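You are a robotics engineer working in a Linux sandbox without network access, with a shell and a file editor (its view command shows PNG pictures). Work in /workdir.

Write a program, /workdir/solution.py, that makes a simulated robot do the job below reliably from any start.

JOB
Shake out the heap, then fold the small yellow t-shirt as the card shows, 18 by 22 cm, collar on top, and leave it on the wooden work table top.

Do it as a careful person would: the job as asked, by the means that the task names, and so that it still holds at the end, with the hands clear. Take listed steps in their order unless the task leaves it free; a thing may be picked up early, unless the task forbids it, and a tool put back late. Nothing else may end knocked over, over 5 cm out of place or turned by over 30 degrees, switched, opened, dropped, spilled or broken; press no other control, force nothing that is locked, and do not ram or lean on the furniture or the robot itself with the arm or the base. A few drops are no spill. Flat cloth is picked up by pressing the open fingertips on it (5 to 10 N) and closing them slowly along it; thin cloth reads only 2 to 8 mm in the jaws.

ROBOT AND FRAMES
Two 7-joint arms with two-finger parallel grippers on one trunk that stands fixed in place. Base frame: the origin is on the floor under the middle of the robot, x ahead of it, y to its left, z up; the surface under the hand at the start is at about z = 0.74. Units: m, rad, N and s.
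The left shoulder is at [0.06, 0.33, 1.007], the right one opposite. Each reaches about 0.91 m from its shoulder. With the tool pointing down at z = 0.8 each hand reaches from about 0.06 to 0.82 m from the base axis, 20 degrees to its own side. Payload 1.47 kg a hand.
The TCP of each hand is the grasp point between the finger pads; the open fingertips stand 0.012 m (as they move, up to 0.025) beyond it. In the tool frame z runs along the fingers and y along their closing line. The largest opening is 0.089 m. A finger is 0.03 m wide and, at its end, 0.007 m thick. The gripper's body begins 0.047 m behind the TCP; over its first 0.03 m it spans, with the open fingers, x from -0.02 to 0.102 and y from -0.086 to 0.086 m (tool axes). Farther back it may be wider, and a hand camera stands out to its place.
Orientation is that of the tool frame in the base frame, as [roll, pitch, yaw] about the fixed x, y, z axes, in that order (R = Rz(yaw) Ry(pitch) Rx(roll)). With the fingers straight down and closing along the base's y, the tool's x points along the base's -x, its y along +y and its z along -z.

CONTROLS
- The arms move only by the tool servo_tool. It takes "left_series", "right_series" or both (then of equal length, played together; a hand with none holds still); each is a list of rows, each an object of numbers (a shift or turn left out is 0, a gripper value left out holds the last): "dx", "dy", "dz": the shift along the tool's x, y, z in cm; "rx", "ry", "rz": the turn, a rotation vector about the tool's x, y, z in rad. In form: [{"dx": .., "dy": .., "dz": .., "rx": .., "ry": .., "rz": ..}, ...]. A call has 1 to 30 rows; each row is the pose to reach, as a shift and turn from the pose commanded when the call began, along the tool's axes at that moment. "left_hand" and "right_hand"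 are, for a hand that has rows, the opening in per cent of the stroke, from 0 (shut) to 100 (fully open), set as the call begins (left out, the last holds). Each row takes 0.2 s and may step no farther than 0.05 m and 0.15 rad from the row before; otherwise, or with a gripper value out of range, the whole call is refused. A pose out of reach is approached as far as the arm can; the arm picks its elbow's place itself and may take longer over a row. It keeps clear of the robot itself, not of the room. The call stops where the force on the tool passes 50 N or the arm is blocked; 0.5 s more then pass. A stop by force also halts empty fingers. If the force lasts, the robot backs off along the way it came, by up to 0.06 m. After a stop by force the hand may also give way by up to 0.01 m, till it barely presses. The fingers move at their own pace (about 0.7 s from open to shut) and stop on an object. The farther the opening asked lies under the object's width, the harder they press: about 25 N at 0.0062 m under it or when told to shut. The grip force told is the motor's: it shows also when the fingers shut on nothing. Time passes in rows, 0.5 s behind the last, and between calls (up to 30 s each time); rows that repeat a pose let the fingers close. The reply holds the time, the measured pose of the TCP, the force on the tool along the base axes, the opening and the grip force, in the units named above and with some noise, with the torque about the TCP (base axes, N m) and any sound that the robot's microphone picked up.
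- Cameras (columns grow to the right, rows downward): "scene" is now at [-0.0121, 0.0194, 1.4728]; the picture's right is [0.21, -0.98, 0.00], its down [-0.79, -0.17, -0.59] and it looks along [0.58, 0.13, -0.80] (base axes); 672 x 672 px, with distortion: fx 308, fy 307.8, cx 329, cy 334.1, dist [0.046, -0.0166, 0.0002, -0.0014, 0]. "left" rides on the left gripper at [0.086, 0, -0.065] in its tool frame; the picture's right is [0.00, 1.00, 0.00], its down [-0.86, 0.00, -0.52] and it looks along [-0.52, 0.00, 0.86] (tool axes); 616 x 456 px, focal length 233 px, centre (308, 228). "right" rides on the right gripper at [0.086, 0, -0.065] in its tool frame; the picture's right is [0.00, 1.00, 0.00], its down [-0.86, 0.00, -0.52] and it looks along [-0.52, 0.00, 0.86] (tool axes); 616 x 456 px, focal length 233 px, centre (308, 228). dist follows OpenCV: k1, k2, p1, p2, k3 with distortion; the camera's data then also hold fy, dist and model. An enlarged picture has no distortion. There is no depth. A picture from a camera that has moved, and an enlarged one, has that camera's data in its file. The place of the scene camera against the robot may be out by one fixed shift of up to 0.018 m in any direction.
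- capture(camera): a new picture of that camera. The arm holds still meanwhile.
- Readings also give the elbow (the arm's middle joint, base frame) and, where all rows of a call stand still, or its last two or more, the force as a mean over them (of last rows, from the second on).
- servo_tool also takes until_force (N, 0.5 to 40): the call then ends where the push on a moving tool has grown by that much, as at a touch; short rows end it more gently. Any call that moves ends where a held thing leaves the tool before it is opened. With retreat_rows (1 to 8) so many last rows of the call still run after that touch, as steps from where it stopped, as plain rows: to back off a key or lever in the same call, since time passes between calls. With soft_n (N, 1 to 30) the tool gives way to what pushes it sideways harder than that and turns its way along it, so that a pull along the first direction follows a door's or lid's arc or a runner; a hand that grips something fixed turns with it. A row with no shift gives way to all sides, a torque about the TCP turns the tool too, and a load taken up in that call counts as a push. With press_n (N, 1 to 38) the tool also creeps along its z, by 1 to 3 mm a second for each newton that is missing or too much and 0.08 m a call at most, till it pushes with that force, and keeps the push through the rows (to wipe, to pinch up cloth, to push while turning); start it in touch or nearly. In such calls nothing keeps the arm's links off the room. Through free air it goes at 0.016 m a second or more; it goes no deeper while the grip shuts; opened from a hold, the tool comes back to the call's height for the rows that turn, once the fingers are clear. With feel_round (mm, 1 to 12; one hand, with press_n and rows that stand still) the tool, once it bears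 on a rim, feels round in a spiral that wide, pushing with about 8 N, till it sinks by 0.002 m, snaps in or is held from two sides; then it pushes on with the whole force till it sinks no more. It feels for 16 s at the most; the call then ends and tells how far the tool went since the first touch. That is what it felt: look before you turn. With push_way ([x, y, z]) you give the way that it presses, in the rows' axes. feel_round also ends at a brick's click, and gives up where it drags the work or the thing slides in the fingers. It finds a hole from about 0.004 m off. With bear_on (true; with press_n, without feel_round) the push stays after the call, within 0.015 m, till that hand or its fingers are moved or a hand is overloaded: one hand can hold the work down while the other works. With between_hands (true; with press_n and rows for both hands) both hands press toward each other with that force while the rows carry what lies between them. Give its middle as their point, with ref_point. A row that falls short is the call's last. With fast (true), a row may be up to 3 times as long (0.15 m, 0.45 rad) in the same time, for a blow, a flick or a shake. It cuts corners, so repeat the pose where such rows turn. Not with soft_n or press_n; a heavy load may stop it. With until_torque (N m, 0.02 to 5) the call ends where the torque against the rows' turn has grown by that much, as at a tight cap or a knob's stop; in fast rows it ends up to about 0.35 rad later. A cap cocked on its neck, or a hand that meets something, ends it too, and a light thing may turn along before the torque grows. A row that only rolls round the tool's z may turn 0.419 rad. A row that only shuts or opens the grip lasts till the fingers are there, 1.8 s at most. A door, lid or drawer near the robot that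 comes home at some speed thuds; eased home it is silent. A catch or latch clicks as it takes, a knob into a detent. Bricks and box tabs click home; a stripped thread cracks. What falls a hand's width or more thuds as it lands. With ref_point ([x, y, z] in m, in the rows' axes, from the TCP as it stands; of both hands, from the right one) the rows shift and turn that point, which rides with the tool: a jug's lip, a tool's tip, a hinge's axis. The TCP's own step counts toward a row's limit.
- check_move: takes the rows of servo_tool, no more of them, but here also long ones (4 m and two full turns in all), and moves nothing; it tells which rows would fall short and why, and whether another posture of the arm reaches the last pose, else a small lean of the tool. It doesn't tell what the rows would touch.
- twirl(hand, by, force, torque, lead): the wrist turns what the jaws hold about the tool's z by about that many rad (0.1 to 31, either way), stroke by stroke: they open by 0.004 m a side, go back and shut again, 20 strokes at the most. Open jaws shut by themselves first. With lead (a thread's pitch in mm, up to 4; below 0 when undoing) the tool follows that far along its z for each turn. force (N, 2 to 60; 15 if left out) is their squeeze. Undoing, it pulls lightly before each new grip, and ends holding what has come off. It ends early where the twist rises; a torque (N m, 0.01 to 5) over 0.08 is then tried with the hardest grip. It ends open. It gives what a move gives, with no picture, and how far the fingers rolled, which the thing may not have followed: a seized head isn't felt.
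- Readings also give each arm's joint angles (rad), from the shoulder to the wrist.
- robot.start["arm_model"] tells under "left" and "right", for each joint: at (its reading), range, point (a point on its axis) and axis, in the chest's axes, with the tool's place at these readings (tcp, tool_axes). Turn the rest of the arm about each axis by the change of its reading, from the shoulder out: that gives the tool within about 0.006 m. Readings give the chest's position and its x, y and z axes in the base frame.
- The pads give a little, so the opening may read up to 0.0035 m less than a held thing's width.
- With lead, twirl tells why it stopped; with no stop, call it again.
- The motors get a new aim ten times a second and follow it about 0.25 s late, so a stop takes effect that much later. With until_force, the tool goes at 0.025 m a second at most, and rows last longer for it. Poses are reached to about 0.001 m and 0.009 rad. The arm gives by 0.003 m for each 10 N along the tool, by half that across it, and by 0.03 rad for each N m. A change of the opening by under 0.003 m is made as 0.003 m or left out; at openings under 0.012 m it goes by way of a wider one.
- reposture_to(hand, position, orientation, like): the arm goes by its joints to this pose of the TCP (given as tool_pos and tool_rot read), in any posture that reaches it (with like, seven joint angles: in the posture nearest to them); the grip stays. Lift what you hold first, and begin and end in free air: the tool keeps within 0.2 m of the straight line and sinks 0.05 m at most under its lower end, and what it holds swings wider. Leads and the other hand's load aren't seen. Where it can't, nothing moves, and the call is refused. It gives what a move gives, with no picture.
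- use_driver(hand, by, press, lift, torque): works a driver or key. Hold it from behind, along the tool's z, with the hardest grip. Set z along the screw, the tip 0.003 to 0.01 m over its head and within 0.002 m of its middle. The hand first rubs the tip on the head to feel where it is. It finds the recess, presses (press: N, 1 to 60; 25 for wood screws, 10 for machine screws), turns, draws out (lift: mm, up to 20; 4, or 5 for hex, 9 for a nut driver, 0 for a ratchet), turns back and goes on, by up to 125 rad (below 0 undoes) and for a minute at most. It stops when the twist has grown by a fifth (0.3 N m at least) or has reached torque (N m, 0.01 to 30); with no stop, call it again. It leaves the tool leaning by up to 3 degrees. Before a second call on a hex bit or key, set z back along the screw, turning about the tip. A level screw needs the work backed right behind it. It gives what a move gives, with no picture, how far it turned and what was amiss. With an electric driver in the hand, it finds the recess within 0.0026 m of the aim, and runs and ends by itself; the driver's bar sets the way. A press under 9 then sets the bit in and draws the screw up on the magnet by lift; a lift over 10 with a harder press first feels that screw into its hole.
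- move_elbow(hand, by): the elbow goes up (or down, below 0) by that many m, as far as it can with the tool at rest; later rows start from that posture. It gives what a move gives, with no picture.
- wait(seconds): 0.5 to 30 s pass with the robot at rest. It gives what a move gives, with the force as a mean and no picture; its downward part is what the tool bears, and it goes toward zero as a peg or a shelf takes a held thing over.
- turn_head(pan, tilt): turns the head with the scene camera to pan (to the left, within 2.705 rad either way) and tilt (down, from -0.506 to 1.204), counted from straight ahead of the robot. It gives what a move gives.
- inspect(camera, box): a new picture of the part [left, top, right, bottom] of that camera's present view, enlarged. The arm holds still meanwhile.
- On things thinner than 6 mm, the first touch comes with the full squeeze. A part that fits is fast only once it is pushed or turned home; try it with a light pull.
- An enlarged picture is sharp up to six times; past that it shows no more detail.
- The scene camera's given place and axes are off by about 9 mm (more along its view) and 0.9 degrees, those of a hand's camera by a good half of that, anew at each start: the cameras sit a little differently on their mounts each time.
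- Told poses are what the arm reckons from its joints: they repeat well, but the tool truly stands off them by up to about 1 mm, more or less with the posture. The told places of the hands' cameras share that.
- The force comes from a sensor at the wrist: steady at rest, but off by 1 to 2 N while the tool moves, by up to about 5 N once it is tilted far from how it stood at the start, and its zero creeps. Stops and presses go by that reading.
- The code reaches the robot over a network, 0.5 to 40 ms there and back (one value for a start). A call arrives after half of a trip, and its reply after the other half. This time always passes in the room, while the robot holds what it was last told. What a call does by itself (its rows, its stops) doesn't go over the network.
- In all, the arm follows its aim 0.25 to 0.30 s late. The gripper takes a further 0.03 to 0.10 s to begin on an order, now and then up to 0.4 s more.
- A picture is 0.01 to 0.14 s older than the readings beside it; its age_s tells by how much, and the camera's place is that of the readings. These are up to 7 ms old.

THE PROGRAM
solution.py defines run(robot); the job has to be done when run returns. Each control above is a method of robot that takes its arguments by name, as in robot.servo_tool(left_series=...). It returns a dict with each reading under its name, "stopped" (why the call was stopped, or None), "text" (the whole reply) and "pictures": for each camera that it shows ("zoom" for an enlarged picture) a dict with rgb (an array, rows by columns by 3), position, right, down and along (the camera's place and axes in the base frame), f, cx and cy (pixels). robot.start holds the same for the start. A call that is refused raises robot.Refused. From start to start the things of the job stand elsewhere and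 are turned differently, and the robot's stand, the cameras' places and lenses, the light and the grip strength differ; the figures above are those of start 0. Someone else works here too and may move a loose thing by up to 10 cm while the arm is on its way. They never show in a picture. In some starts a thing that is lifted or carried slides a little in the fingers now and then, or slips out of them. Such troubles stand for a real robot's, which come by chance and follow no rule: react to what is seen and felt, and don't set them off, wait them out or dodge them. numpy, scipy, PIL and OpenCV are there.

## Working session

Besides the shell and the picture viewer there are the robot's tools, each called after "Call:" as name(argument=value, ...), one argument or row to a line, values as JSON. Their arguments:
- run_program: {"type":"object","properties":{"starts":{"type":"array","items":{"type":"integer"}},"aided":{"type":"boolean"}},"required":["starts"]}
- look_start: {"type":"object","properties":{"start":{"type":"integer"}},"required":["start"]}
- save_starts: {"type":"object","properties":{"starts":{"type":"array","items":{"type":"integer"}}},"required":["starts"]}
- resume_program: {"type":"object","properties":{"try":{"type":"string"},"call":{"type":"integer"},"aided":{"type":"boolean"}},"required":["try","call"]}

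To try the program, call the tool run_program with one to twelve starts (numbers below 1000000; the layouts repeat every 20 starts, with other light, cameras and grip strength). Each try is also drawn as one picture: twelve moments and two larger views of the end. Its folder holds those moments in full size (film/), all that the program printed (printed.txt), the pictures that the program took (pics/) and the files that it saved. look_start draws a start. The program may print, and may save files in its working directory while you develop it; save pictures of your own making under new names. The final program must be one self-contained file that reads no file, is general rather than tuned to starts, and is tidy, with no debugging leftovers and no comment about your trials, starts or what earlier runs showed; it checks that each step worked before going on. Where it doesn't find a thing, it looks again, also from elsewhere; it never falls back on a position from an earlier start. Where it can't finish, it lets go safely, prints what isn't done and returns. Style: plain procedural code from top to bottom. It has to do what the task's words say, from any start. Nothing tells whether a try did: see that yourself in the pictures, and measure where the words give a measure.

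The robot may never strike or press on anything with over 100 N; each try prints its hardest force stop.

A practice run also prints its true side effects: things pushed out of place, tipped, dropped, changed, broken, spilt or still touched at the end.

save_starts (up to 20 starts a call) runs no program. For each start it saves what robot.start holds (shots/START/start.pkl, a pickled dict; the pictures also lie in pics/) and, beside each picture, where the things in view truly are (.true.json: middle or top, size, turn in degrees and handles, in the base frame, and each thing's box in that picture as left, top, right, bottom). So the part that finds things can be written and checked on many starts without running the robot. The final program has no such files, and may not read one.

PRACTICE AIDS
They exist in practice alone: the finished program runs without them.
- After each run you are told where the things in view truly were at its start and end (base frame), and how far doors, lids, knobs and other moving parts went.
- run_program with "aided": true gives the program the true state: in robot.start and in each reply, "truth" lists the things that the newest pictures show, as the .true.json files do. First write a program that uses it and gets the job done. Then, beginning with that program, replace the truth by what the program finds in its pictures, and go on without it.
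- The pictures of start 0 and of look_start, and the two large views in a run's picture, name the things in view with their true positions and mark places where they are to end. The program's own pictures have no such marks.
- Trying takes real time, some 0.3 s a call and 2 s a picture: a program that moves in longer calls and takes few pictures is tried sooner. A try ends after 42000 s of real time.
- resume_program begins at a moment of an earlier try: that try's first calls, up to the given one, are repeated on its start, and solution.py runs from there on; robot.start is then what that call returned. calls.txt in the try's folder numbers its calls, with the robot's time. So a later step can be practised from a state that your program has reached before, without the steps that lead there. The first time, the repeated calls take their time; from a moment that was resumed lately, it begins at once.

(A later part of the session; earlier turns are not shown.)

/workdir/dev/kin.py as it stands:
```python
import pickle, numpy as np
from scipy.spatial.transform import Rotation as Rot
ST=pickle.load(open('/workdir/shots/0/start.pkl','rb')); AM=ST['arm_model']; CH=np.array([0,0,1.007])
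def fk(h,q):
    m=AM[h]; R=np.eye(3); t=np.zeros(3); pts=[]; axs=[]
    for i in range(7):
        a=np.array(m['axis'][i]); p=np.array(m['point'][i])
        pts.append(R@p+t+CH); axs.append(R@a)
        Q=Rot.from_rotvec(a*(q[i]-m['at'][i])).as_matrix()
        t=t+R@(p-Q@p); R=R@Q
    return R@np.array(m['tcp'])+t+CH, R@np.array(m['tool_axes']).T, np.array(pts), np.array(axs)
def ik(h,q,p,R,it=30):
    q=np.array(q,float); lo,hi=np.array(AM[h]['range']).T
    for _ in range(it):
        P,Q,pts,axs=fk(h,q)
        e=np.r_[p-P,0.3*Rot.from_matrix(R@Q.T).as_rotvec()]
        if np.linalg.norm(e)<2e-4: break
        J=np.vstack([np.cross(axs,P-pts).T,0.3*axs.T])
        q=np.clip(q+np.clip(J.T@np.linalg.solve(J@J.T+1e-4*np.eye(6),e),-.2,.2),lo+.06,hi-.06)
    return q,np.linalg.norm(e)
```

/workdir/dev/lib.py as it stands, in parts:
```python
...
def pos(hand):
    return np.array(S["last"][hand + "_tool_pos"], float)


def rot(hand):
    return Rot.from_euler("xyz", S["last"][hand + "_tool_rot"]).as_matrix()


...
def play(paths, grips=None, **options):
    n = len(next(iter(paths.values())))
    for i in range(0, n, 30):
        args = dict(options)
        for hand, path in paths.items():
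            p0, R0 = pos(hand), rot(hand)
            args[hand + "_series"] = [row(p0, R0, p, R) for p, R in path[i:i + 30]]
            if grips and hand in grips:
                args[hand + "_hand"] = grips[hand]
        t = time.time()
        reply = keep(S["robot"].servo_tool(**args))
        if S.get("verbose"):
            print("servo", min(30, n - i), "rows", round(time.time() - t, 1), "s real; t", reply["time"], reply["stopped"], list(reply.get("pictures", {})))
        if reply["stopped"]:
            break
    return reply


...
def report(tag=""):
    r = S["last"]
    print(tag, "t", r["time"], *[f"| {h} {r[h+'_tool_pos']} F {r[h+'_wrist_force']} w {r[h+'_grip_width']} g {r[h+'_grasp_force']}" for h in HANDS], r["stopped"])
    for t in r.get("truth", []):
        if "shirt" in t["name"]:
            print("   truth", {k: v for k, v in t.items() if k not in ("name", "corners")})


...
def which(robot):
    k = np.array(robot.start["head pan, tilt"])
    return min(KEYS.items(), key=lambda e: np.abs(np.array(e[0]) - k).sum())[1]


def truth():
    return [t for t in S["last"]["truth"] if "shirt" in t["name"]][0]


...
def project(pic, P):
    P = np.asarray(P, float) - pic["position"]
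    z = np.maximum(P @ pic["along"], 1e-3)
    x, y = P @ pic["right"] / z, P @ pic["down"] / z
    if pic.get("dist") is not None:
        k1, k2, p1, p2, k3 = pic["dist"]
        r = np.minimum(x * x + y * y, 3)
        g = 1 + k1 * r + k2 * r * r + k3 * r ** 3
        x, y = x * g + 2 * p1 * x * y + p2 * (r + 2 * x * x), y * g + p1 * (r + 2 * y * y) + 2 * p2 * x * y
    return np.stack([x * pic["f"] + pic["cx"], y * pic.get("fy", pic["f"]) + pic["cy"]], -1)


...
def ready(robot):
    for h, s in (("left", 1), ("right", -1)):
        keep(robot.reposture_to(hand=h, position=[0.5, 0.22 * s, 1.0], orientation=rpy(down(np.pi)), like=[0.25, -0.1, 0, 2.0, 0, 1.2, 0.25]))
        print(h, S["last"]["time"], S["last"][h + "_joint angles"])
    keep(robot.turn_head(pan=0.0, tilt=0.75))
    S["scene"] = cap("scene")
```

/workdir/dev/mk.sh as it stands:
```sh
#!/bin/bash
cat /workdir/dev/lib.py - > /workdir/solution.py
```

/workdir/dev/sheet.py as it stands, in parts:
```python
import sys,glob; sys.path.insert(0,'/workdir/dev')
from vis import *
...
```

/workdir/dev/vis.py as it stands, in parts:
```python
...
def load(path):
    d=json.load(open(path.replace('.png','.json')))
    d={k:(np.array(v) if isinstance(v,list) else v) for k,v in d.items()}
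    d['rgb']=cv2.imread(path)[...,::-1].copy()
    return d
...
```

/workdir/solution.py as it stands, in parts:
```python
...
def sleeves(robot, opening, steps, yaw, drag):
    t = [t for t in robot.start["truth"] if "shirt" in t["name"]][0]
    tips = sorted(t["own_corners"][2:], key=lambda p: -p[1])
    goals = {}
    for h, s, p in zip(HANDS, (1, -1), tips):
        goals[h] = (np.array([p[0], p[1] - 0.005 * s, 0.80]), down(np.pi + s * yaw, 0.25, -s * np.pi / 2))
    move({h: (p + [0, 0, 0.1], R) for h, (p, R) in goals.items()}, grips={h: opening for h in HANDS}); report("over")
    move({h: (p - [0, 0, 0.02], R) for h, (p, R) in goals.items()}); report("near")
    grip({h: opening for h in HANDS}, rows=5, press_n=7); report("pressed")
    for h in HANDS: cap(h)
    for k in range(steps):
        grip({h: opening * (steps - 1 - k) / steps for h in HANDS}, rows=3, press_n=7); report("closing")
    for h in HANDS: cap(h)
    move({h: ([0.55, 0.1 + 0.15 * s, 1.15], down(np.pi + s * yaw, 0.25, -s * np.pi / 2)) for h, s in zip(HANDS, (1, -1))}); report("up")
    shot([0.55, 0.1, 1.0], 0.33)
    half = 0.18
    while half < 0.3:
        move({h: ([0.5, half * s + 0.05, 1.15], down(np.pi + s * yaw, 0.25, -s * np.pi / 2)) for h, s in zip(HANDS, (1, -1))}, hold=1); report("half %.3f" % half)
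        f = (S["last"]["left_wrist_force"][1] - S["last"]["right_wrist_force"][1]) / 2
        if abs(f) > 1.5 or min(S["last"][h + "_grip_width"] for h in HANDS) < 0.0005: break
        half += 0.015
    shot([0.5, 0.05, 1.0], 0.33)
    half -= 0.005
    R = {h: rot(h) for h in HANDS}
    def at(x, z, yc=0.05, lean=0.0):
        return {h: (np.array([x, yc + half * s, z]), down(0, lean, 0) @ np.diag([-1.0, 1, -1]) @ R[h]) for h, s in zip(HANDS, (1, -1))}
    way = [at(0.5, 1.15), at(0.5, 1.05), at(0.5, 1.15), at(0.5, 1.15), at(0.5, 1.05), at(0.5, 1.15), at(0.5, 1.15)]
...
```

View /workdir/tmp/a.png

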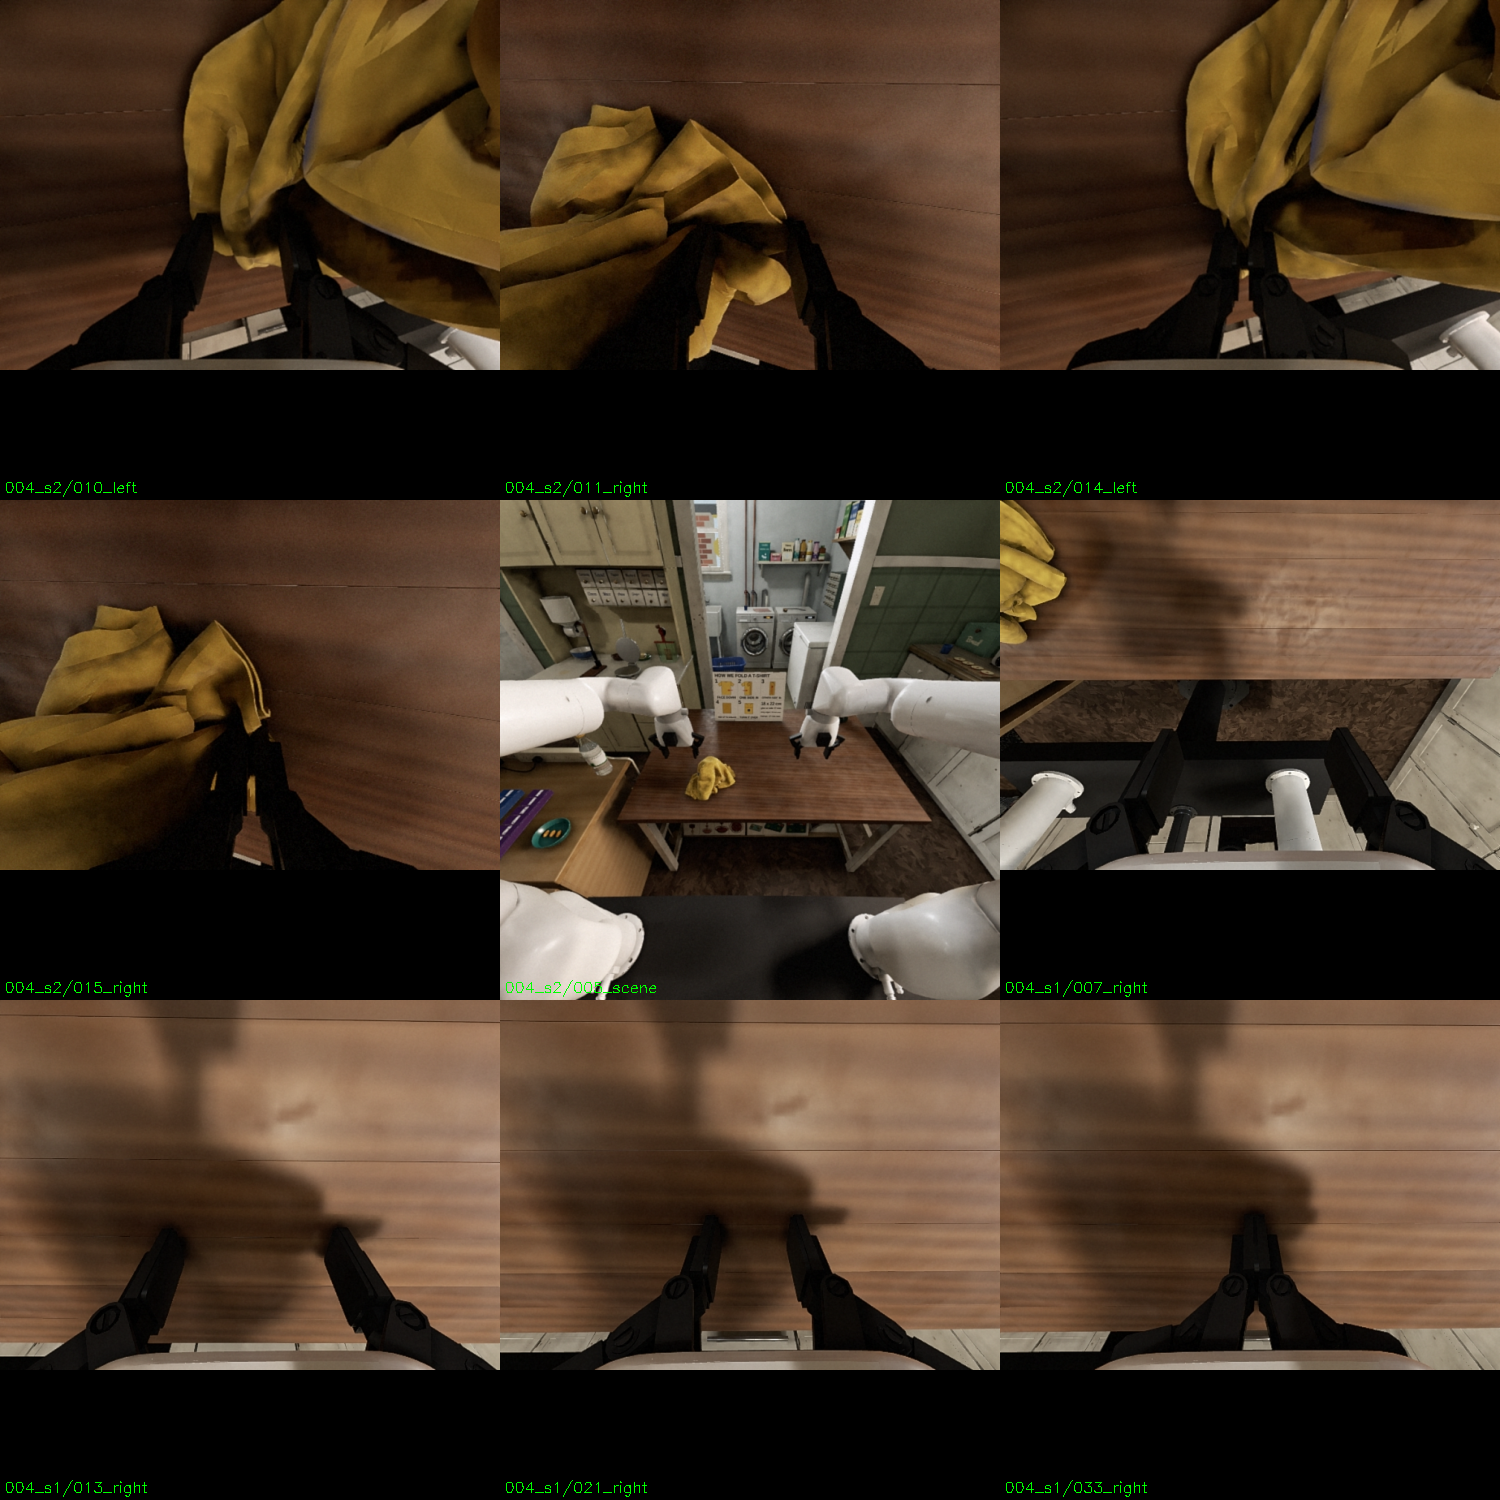

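```bash
cd /workdir; cat > dev/base.py <<'E'
import time
import numpy as np
import cv2
from scipy.spatial.transform import Rotation as Rot

HANDS = ("left", "right")
SIDE = {"left": 1.0, "right": -1.0}
TIP = 0.0245
RES = 0.002
X1, Y1 = 1.0, 0.48
GRID = np.stack(np.meshgrid(np.arange(X1, 0.36, -RES), np.arange(Y1, -0.62, -RES), indexing="ij"), -1)
S = {"table": 0.74}
V = {}
LOG = open("log.txt", "w", buffering=1)


def log(*a):
    print(*[np.round(x, 3).tolist() if isinstance(x, (np.ndarray, float)) else x for x in a], file=LOG)


def keep(reply):
    S["last"] = reply
    return reply


def unit(v):
    return np.asarray(v, float) / max(np.linalg.norm(v), 1e-9)


def rot(hand):
    return Rot.from_euler("xyz", S["last"][hand + "_tool_rot"]).as_matrix()


def pos(hand):
    return np.array(S["last"][hand + "_tool_pos"], float)


def tip(hand):
    return pos(hand) + rot(hand)[:, 2] * TIP


def at(xy, height):
    return np.array([xy[0], xy[1], S["table"] + height])


def down(heading=0.0, lean=0.0, toward=None):
    toward = heading if toward is None else toward
    tilt = Rot.from_rotvec(np.array([np.sin(toward), -np.cos(toward), 0.0]) * lean)
    return (tilt * Rot.from_euler("z", heading)).as_matrix() @ np.diag([1.0, -1.0, -1.0])


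def shoulder(hand):
    return np.array([0.06, 0.33 * SIDE[hand], 1.007])


def azimuth(hand, p):
    return np.arctan2(p[1] - shoulder(hand)[1], p[0] - shoulder(hand)[0])


def reaches(hand, p, R):
    q = p - (0.247 + TIP) * R[:, 2] - shoulder(hand)
    along = q @ R[:, 2]
    return np.hypot(along, np.linalg.norm(q - along * R[:, 2]) - 0.076) < 0.628


def leaning(hand, p, heading, least=0.0, toward=None):
    toward = azimuth(hand, p) if toward is None else toward
    for lean in np.arange(least, 1.45, 0.03):
        R = down(heading, lean, toward)
        if reaches(hand, p, R):
            break
    return R


def wrap(a, period=2 * np.pi):
    return (a + period / 2) % period - period / 2


def pinch_pose(hand, xy, closing):
    p = at(xy, 0.03)
    az = azimuth(hand, p)
    off = wrap(np.arctan2(closing[1], closing[0]) + np.pi / 2 - az, np.pi)
    for share in (1.0, 0.75, 0.5, 0.25, 0.0):
        for lean in np.arange(0, 0.76 if share else 1.0, 0.05):
            R = down(az + off * share, lean)
            if reaches(hand, p, R):
                return R
    return R


def clearance(R, width=0.0):
    return 0.015 * abs(R[2, 0]) + (width / 2 + 0.007) * abs(R[2, 1])


def row(p0, R0, p, R):
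    d = R0.T @ (p - R[:, 2] * TIP - p0) * 100
    r = Rot.from_matrix(R0.T @ R).as_rotvec()
    return dict(zip(("dx", "dy", "dz", "rx", "ry", "rz"), (round(float(v), 4) for v in (*d, *r))))


def play(paths, grips=None, **options):
    n = len(next(iter(paths.values())))
    for i in range(0, n, 30):
        args = dict(options)
        for hand, path in paths.items():
            args[hand + "_series"] = [row(pos(hand), rot(hand), p, R) for p, R in path[i:i + 30]]
            if grips and hand in grips:
                args[hand + "_hand"] = grips[hand]
        t, t0 = time.time(), S["last"]["time"]
        reply = keep(S["robot"].servo_tool(**args))
        miss = max(np.linalg.norm(tip(h) - paths[h][min(i + 29, n - 1)][0]) for h in paths)
        log("     servo", min(30, n - i), "rows", round(reply["time"] - t0, 1), "s", round(time.time() - t), "real", reply["stopped"] or "", "MISS %.3f" % miss if miss > 0.008 else "")
        if reply["stopped"]:
            break
    return reply


def travel(stations, step=0.047, grips=None, **options):
    hands = [h for h in HANDS if any(h in s for s in stations)]
    now = {h: (tip(h), rot(h)) for h in hands}
    paths = {h: [] for h in hands}
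    for station in stations:
        size = station.get("step", step)
        goal = {h: station.get(h, now[h]) for h in hands}
        turns = {h: Rot.from_matrix(now[h][1].T @ goal[h][1]).as_rotvec() for h in hands}
        n = max(max((np.linalg.norm(goal[h][0] - now[h][0]) + TIP * np.linalg.norm(turns[h][:2])) / size,
                    np.linalg.norm(turns[h]) / (0.3 if options.get("fast") else 0.14), 1) for h in hands)
        n = int(np.ceil(n))
        for h in hands:
            (p0, R0), p1 = now[h], goal[h][0]
            paths[h] += [(p0 + (p1 - p0) * k / n, R0 @ Rot.from_rotvec(turns[h] * k / n).as_matrix()) for k in range(1, n + 1)]
        now = goal
    return play(paths, grips, **options)


def report(tag=""):
    r = S["last"]
    log(tag, "t", r["time"], *[f"| {h[0]} {np.round(tip(h), 3).tolist()} F {r[h+'_wrist_force']} w {r[h+'_grip_width']}" for h in HANDS])
    for t in r.get("truth", []):
        if "shirt" in t["name"]:
            log("   T", "H", t["own_corners"][:2], "S", t["own_corners"][2:], "N", t["neck"], "open", t["lies_open"], "top", t["top_z"], {k: v for k, v in t.items() if k not in ("name", "own_corners", "neck", "lies_open", "top_z", "corners", "centre")})


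def truth():
    return [t for t in S["last"]["truth"] if "shirt" in t["name"]][0]


def cap(camera):
    return S["robot"].capture(camera=camera)["pictures"][camera]


def zoom(camera, box):
    return S["robot"].inspect(camera=camera, box=[int(b) for b in box])["pictures"]["zoom"]


def project(pic, P):
    P = np.asarray(P, float) - pic["position"]
    z = np.maximum(P @ pic["along"], 1e-3)
    x, y = P @ pic["right"] / z, P @ pic["down"] / z
    if pic.get("dist") is not None:
        k1, k2, p1, p2, k3 = pic["dist"]
        r = np.minimum(x * x + y * y, 3)
        g = 1 + k1 * r + k2 * r * r + k3 * r ** 3
        x, y = x * g + 2 * p1 * x * y + p2 * (r + 2 * x * x), y * g + p1 * (r + 2 * y * y) + 2 * p2 * x * y
    return np.stack([x * pic["f"] + pic["cx"], y * pic.get("fy", pic["f"]) + pic["cy"]], -1)


def shot(centre, half, name):
    pic = S["scene"]
    c = project(pic, centre)
    h = half * pic["f"] / ((np.array(centre) - pic["position"]) @ pic["along"])
    z = zoom("scene", np.clip([c[0] - h, c[1] - h, c[0] + h, c[1] + h], 0, 672))
    dump(name, z["rgb"])
    return z


def dump(name, rgb):
    S["n"] = S.get("n", 0) + 1
    cv2.imwrite("d%02d_%s.jpg" % (S["n"], name), np.ascontiguousarray(rgb[..., ::-1]))


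def yellow(rgb):
    r, g, b = np.moveaxis(cv2.GaussianBlur(rgb.astype(np.float32), (0, 0), 0.8), -1, 0)
    return ((g - b) > 0.30 * (r + 6)) & ((g - b) > 0.52 * (r - b)) & (r > 0.9 * g)


def plan_view(pic):
    uv = project(pic, np.dstack([GRID, np.full(GRID.shape[:2], S["table"] + 0.003)])).astype(np.float32)
    seen = (uv[..., 0] > 1) & (uv[..., 0] < pic["rgb"].shape[1] - 2) & (uv[..., 1] > 1) & (uv[..., 1] < 285)
    return cv2.remap(pic["rgb"], uv[..., 0], uv[..., 1], cv2.INTER_LINEAR), seen


def blob(mask):
    mask = cv2.morphologyEx(mask.astype(np.uint8), cv2.MORPH_OPEN, np.ones((2, 2)))
    mask = cv2.morphologyEx(mask, cv2.MORPH_CLOSE, np.ones((5, 5)))
    contours = cv2.findContours(mask, cv2.RETR_EXTERNAL, cv2.CHAIN_APPROX_NONE)[0]
    contour = max(contours, key=cv2.contourArea)
    return cv2.drawContours(np.zeros_like(mask), [contour], 0, 1, -1), GRID[contour[:, 0, 1], contour[:, 0, 0]]


def cell(xy):
    return int(round((Y1 - xy[1]) / RES)), int(round((X1 - xy[0]) / RES))


def lookout(hand):
    p = at((0.62, 0.15 * SIDE[hand]), 0.36)
    return p, down(0, 0.33)


def look(name):
    travel([{h: lookout(h) for h in HANDS}], 0.1, {h: 100 for h in HANDS}, fast=True)
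    travel([{h: lookout(h) for h in HANDS}])
    views = [plan_view(cap(h)) for h in HANDS]
    mask = np.ones(GRID.shape[:2], bool)
    for rgb, seen in views:
        mask &= yellow(rgb) | ~seen
    mask, outline = blob(mask & (views[0][1] | views[1][1]))
    S["view"] = np.where((GRID[..., 1:] > 0), views[0][0], views[1][0])
    S["name"] = name
    report("look " + name)
    log("   area", float(mask.sum() * RES ** 2))
    return mask, outline


def mark(outline, points):
    im = S["view"].copy()
    for p in outline:
        im[cell(p)[::-1]] = (0, 255, 255)
    for p in points:
        cv2.circle(im, cell(p), 4, (255, 0, 0), 1)
    if "truth" in S["last"]:
        t = truth()
        for k, p in zip("HHSSN", t["own_corners"] + [t["neck"]]):
            cv2.circle(im, cell(p), 2, (255, 255, 255), -1)
            cv2.putText(im, k, cell(p), 0, 0.45, (255, 255, 255), 1)
    dump(S["name"], im[:, 30:450])


def inward(mask, point, radius=0.04):
    near = GRID[(mask > 0) & (np.linalg.norm(GRID - point, axis=-1) < radius)]
    return unit(near.mean(0) - point)


def pinch(spots, opening=45):
    """spots: hand -> (xy, closing)"""
    poses = {h: (xy, pinch_pose(h, xy, closing)) for h, (xy, closing) in spots.items()}
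    for h, (xy, R) in poses.items():
        log("   pinch", h, xy, "lean", float(np.arccos(-R[2, 2])), "heading", float(np.arctan2(R[1, 0], R[0, 0])))
    def over(height):
        out = {}
        for h, (xy, R) in poses.items():
            shift = 0.012 * min(1, 4 * abs(R[2, 0])) * R[:2, 0]
            p = at(xy + shift, clearance(R))
            out[h] = (p + (np.array([0, 0, 1.0]) - R[:, 2]) / 2 * height, R)
        return out
    first = over(0.10)
    for h in HANDS:
        if h not in spots:
            first[h] = (at((0.40, 0.46 * SIDE[h]), 0.38), down(0.3 * SIDE[h]))
    grips = {h: opening for h in spots}
    travel([first], 0.1, grips, fast=True)
    travel([over(0.03), dict(over(0.007), step=0.03)])
    play({h: [(tip(h), rot(h))] * 4 for h in spots}, press_n=V.get("press", 6))
    report("  pressed")
    play({h: [(tip(h) + rot(h)[:, 0] * 0.0002 * k, rot(h)) for k in (1, 2, 1)] for h in spots}, {h: 0 for h in spots}, press_n=V.get("press", 6))
    report("  closed")


def let_go(hands, opening=60):
    stations = []
    for height, step in ((0.001, 0.01), (0.002, 0.01), (0.003, 0.01), (0.03, 0.04), (0.08, 0.047)):
        stations.append(dict({h: (tip(h) + (np.array([0, 0, 0.6]) - 0.6 * rot(h)[:, 2]) * height, rot(h)) for h in hands}, step=step))
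    travel(stations, grips={h: opening for h in hands})
    report("  released")


def tension():
    line = unit(tip("left") - tip("right"))
    return float((np.array(S["last"]["right_wrist_force"]) - S["last"]["left_wrist_force"]) @ line / 2)


def ready(robot):
    for h in HANDS:
        R = down(0)
        keep(robot.reposture_to(hand=h, position=[0.5, 0.22 * SIDE[h], 1.05], orientation=[float(a) for a in Rot.from_matrix(R).as_euler("xyz")], like=[0.25, -0.1, 0, 2.0, 0, 1.2, 0.25]))
    keep(robot.turn_head(pan=0.0, tilt=0.75))
    S["scene"] = cap("scene")
E
python3 - <<'E'
s=open('/workdir/dev/lib.py').read()
i=s.index('KEYS ='); j=s.index('def truth')
open('/workdir/dev/base.py','a').write('\n\n'+s[i:j])
E
cat > dev/unfold1.py <<'E'

def across(v):
    return np.array([-v[1], v[0]])


def corner_spot(mask, point):
    way = inward(mask, point)
    if V["radial"]:
        return point + 0.012 * way, way
    return point + 0.018 * way, across(way)


def hang(mask, point):
    hand = "left" if point[1] > -0.02 else "right"
    s = SIDE[hand]
    pinch({hand: corner_spot(mask, point)}, 40)
    top = at((0.52, 0.27 * s), 0.61)
    R = leaning(hand, top, 0.0, 0.5)
    low = top - [0, 0, 0.11]
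    first = tip(hand) + [0, 0, 0.06]
    travel([{hand: (first, rot(hand))}, {hand: (top, R)}] + [{hand: (p, R), "step": 0.14} for p in (low, top, top, low, top, top)], 0.085, fast=True)
    report("  hanging")
    shot(top - [0, 0, 0.28], 0.33, "hang")
    mid, end = at((0.53, 0.17 * s), 0.47), at((0.54, -0.29 * s), 0.02)
    travel([{hand: (mid, leaning(hand, mid, -0.3 * s, 0.4))}, {hand: (end, leaning(hand, end, -0.9 * s))}], 0.065, fast=True)
    report("  laid")
    let_go([hand])
    return end[:2]


def pair(x, height, half, lean=0.0, y=0.0):
    out = {}
    for h in HANDS:
        p = at((x, y + half * SIDE[h]), height)
        out[h] = (p, leaning(h, p, S["heading"][h], lean, 0.0) if lean >= 0 else down(S["heading"][h], lean, 0.0))
    return out


def raise_pair(x, height, half, most, limit, lean=0.0):
    first = {h: (tip(h) + [0, 0, 0.05], rot(h)) for h in HANDS}
    travel([first, pair(x, height, half, lean)], 0.075, fast=True)
    report("  raised")
    while tension() < limit and half < most:
        half += 0.011
        travel([pair(x, height, half, lean)])
        log("   half", half, "tension", tension())
    if tension() > limit * 1.5:
        half -= min(0.008, (tension() - limit) * 0.002)
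    up, low = pair(x, height, half, lean), pair(x, height, half, lean)
    low = {h: (p - [0, 0, 0.08], R) for h, (p, R) in low.items()}
    travel([low, up, up, low, up, up], 0.14, fast=True)
    report("  shaken")
    shot(at((x, 0), height - 0.18), 0.33, "pair")
    return half


def extreme(outline, way):
    return outline[np.argmax(outline @ unit(way))]


def unfold():
    mask, outline = look("heap")
    fill = cv2.filter2D(mask.astype(np.float32), -1, cv2.getStructuringElement(cv2.MORPH_ELLIPSE, (41, 41)).astype(np.float32))
    centre = GRID[mask > 0].mean(0)
    score = np.array([fill[cell(p)[::-1]] for p in outline]) / 1300 - V["far"] * np.linalg.norm(outline - centre, axis=1)
    point = outline[np.argmin(score)]
    mark(outline, [point])
    for k in range(3):
        head = hang(mask, point)
        mask, outline = look("line")
        point = outline[np.argmax(np.linalg.norm(outline - head, axis=1))]
        other = outline[np.argmax(np.linalg.norm(outline - point, axis=1))]
        mark(outline, [point, other])
        length = np.linalg.norm(point - other)
        log("   length", length)
        if k >= 1 or length > 0.53:
            break
    ends = sorted([point, other], key=lambda p: -p[1])
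    pinch({h: corner_spot(mask, p) for h, p in zip(HANDS, ends)}, 40)
    S["heading"] = {h: float(np.arctan2(rot(h)[1, 0], rot(h)[0, 0])) for h in HANDS}
    half = raise_pair(0.44, 0.37, np.linalg.norm(tip("left") - tip("right")) / 2 - 0.005, 0.31, 1.5)
    travel([pair(0.50, 0.27, half), pair(0.81, 0.02, half)], 0.06, fast=True)
    let_go(HANDS)
    mask, outline = look("diagonal")
    low = extreme(outline, [-1, 0])
    s = -np.sign(low[1])
    sleeve = extreme(outline, [0.3, s])
    mark(outline, [low, sleeve])
    ends = sorted([low, sleeve], key=lambda p: -p[1])
    pinch({h: corner_spot(mask, p) for h, p in zip(HANDS, ends)}, 40)
    S["heading"] = {h: float(np.clip(np.arctan2(rot(h)[1, 0], rot(h)[0, 0]), -1, 1)) * 0.5 for h in HANDS}
    half = raise_pair(0.42, 0.42, min(0.21, np.linalg.norm(tip("left") - tip("right")) / 2), 0.28, 1.0)
    travel([pair(0.47, 0.32, half), pair(0.83, 0.025, half)], 0.06, fast=True)
    let_go(HANDS)
    mask, outline = look("sleeves")
    hem = [extreme(outline, [-1, 0.6 * SIDE[h]]) for h in HANDS]
    mark(outline, hem)
    t = truth()
    hem = sorted([np.array(p[:2]) for p in t["own_corners"][:2]], key=lambda p: -p[1])
    v = unit(hem[0] - hem[1])
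    u = -across(v)
    spots = {}
    for h, p in zip(HANDS, hem):
        if V["hem_x"]:
            spots[h] = (p + 0.004 * u - 0.010 * v * SIDE[h], u)
        else:
            spots[h] = (p + 0.012 * u - 0.002 * v * SIDE[h], v)
    pinch(spots, 40)
    S["heading"] = {h: float(np.arctan2(rot(h)[1, 0], rot(h)[0, 0])) for h in HANDS}
    half = np.linalg.norm(tip("left") - tip("right")) / 2 - 0.005
    if V["inward"]:
        travel([pair(0.55, 0.08, half), pair(0.72, 0.40, half, 0.6)], 0.07, fast=True)
        half = raise_pair(0.86, 0.48, half, 0.2, 1.2, 1.1)
        travel([pair(0.86, 0.43, half, 1.1), pair(0.78, 0.33, half, 0.9), pair(0.50, 0.04, half, 0.5), pair(0.445, 0.02, half, 0.5)], 0.045)
    else:
        half = raise_pair(0.40, 0.49, half, 0.2, 1.2)
        travel([pair(0.36, 0.40, half), pair(0.36, 0.12, half), pair(0.50, 0.05, half), pair(0.80, 0.03, half), pair(0.865, 0.02, half)], 0.047)
    report("  laid")
    shot(at((0.63, 0), 0), 0.3, "held")
    let_go(HANDS)
    mask, outline = look("flat")
    mark(outline, [])
    shot(at((0.63, 0), 0), 0.3, "flat")


def run(robot):
    S.update(robot=robot, last=robot.start)
    n = which(robot)
    k = [0, 3, 4, 7, 11, 12, 1, 2, 5, 6, 8, 9].index(n)
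    V.update(radial=k % 2, far=[0, 0, 2, 2, 6, 6][k % 6], hem_x=(k // 2) % 2, inward=(k + k // 4) % 2)
    log("start", n, time.strftime("%H:%M:%S"), V)
    ready(robot)
    unfold()
    log("end", time.strftime("%H:%M:%S"))
E
cat dev/base.py dev/unfold1.py > solution.py
cat > dev/fake.py <<'E'
"""A stand-in robot: checks the rows' limits and reach, and replays stored pictures."""
import sys, runpy, os, pickle, numpy as np
sys.path.insert(0,'/workdir/dev')
from scipy.spatial.transform import Rotation as Rot
import kin
class Refused(Exception): pass
class Fake:
    Refused=Refused
    def __init__(s,n=0,scene=None):
        s.start=pickle.load(open(f'/workdir/shots/{n}/start.pkl','rb')); s.r=dict(s.start); s.scene=scene
        s.q={h:np.array(s.start[h+'_joint angles']) for h in ('left','right')}; s.t=0; s.calls=0
    def pose(s,h): return np.array(s.r[h+'_tool_pos']),Rot.from_euler('xyz',s.r[h+'_tool_rot']).as_matrix()
    def set(s,h,p,R,tag=''):
        s.q[h],e=kin.ik(h,s.q[h],p,R)
        if e>0.003: print('  UNREACHED',s.calls,h,np.round(p,3),round(e,3),np.round(s.q[h],2))
        s.r[h+'_tool_pos']=list(map(float,p)); s.r[h+'_tool_rot']=list(Rot.from_matrix(R).as_euler('xyz')); s.r[h+'_joint angles']=list(s.q[h])
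    def out(s):
        s.calls+=1; s.r['time']=round(s.t,1); s.r['stopped']=None
        if s.scene: s.r['truth']=s.scene.truth()
        return dict(s.r)
    def servo_tool(s,**a):
        n=0; k=3 if a.get('fast') else 1
        for h in ('left','right'):
            rows=a.get(h+'_series')
            if not rows: continue
            assert 1<=len(rows)<=30; n=len(rows)
            p0,R0=s.pose(h); d0=np.zeros(3); Q0=Rot.identity()
            for r in rows:
                d=np.array([r.get(x,0) for x in ('dx','dy','dz')])/100; Q=Rot.from_rotvec([r.get(x,0) for x in ('rx','ry','rz')])
                assert np.linalg.norm(d-d0)<=0.05*k+1e-9,(d,d0); assert (Q0.inv()*Q).magnitude()<=0.15*k+1e-9
                d0,Q0=d,Q; s.set(h,p0+R0@d,R0@Q.as_matrix())
            if h+'_hand' in a: s.r[h+'_grip_width']=max(0.004,a[h+'_hand']*0.00089)
            if 'press_n' in a or 'until_force' in a:
                p,R=s.pose(h); low=p[2]+0.0245*R[2,2]-0.015*abs(R[2,0])
                s.set(h,p+R[:,2]*(low-0.74)/-R[2,2],R); s.r[h+'_wrist_force']=[0,0,6.]
            else: s.r[h+'_wrist_force']=[0,0,0.]
        s.t+=0.2*n+0.5
        if s.scene: s.scene.moved(s,a)
        return s.out()
    def reposture_to(s,hand,position,orientation,like=None):
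        s.q[hand]=np.array(like); s.set(hand,np.array(position),Rot.from_euler('xyz',orientation).as_matrix()); return s.out()
    def turn_head(s,**a): return s.out()
    def wait(s,seconds): s.t+=seconds; return s.out()
    def cam(s,c):
        if c=='scene': return dict(s.start['pictures']['scene'])
        p,R=s.pose(c)
        pic=dict(position=p+R@[0.086,0,-0.065],right=R@[0,1,0],down=R@[-0.857,0,-0.515],along=R@[-0.515,0,0.857],f=233.,cx=308.,cy=228.)
        pic['rgb']=s.scene.render(pic); return pic
    def capture(s,camera): return {'pictures':{camera:s.cam(camera)}}
    def inspect(s,camera,box): return {'pictures':{'zoom':s.cam(camera)}}
class Polys:
    def __init__(s,polys): s.polys=polys; s.i=0; s.shut=False
    def moved(s,r,a):
        shut=any(r.r[h+'_grip_width']<0.005 for h in ('left','right'))
        if s.shut and not shut: s.i=min(s.i+1,len(s.polys)-1)
        s.shut=shut
    def truth(s): return [dict(name='shirt',own_corners=[[.44,.15,.74],[.44,-.15,.74],[.8,.24,.74],[.8,-.24,.74]],neck=[.87,0,.74],lies_open=1,top_z=.75)]
    def render(s,pic):
        import cv2, vis
        im=np.zeros((456,616,3),np.uint8); im[:]=(130,85,60)
        P=np.array(s.polys[s.i]); uv=vis.project(pic,np.c_[P,np.full(len(P),0.743)])
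        return cv2.fillPoly(im,[np.round(uv).astype(np.int32)],(190,160,60))
E
mkdir -p tmp/fake; cd tmp/fake; python3 - <<'E'
import sys; sys.path.insert(0,'/workdir/dev')
from fake import *
for n in (0,3,4,7):
    sc=Polys([[(.48,.2),(.55,.25),(.68,.13),(.65,.04),(.55,.06)],[(.52,.27),(.6,0),(.54,-.22),(.47,0)],[(.52,.27),(.6,0),(.54,-.29),(.47,0)],[(.81,.28),(.81,-.28),(.6,-.05),(.47,-.07),(.5,.03)],[(.83,.24),(.83,-.24),(.44,-.15),(.44,.15)]])
    f=Fake(n,sc); runpy.run_path('/workdir/solution.py')['run'](f); print(n,f.t,f.calls)
E
grep -E "pinch|start" log.txt
```

```text
0 93.10000000000005 72
  UNREACHED 69 left [0.41  0.209 0.872] 0.021 [ 2.99  0.45 -2.55  2.94  0.12  0.14  0.38]
3 91.70000000000005 72
4 93.90000000000008 72
  UNREACHED 69 left [0.41  0.201 0.872] 0.013 [ 2.99  0.45 -2.51  2.93  0.13  0.14 -1.17]
7 92.50000000000006 72
start 7 06:56:39 {'radial': 1, 'far': 2, 'hem_x': 1, 'inward': 1}
   pinch left [0.642, 0.048] lean 0.0 heading 0.532
   pinch left [0.519, 0.254] lean 0.0 heading 0.056
   pinch left [0.519, 0.254] lean 0.0 heading 0.056
   pinch right [0.538, -0.278] lean nan heading 0.031
   pinch left [0.802, 0.265] lean 0.2 heading -0.49
   pinch right [0.478, -0.061] lean 0.0 heading -0.946
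   pinch left [0.444, 0.14] lean 0.0 heading -1.571
   pinch right [0.444, -0.14] lean 0.0 heading 1.571/workdir/solution.py:248: RuntimeWarning: invalid value encountered in arccos
  log("   pinch", h, xy, "lean", float(np.arccos(-R[2, 2])), "heading", float(np.arctan2(R[1, 0], R[0, 0])))
/workdir/solution.py:248: RuntimeWarning: invalid value encountered in arccos
  log("   pinch", h, xy, "lean", float(np.arccos(-R[2, 2])), "heading", float(np.arctan2(R[1, 0], R[0, 0])))
/workdir/solution.py:248: RuntimeWarning: invalid value encountered in arccos
  log("   pinch", h, xy, "lean", float(np.arccos(-R[2, 2])), "heading", float(np.arctan2(R[1, 0], R[0, 0])))
```

```bash
cd /workdir; sed -i 's/pair(0.50, 0.04, half, 0.5), pair(0.445, 0.02, half, 0.5)/pair(0.50, 0.04, half, 0.35), pair(0.445, 0.02, half, 0.3)/' dev/unfold1.py; sed -i 's/np.arccos(-R\[2, 2\])/np.arccos(min(1, -R[2, 2]))/' dev/base.py; cat dev/base.py dev/unfold1.py > solution.py
```

```text
(no output)
```

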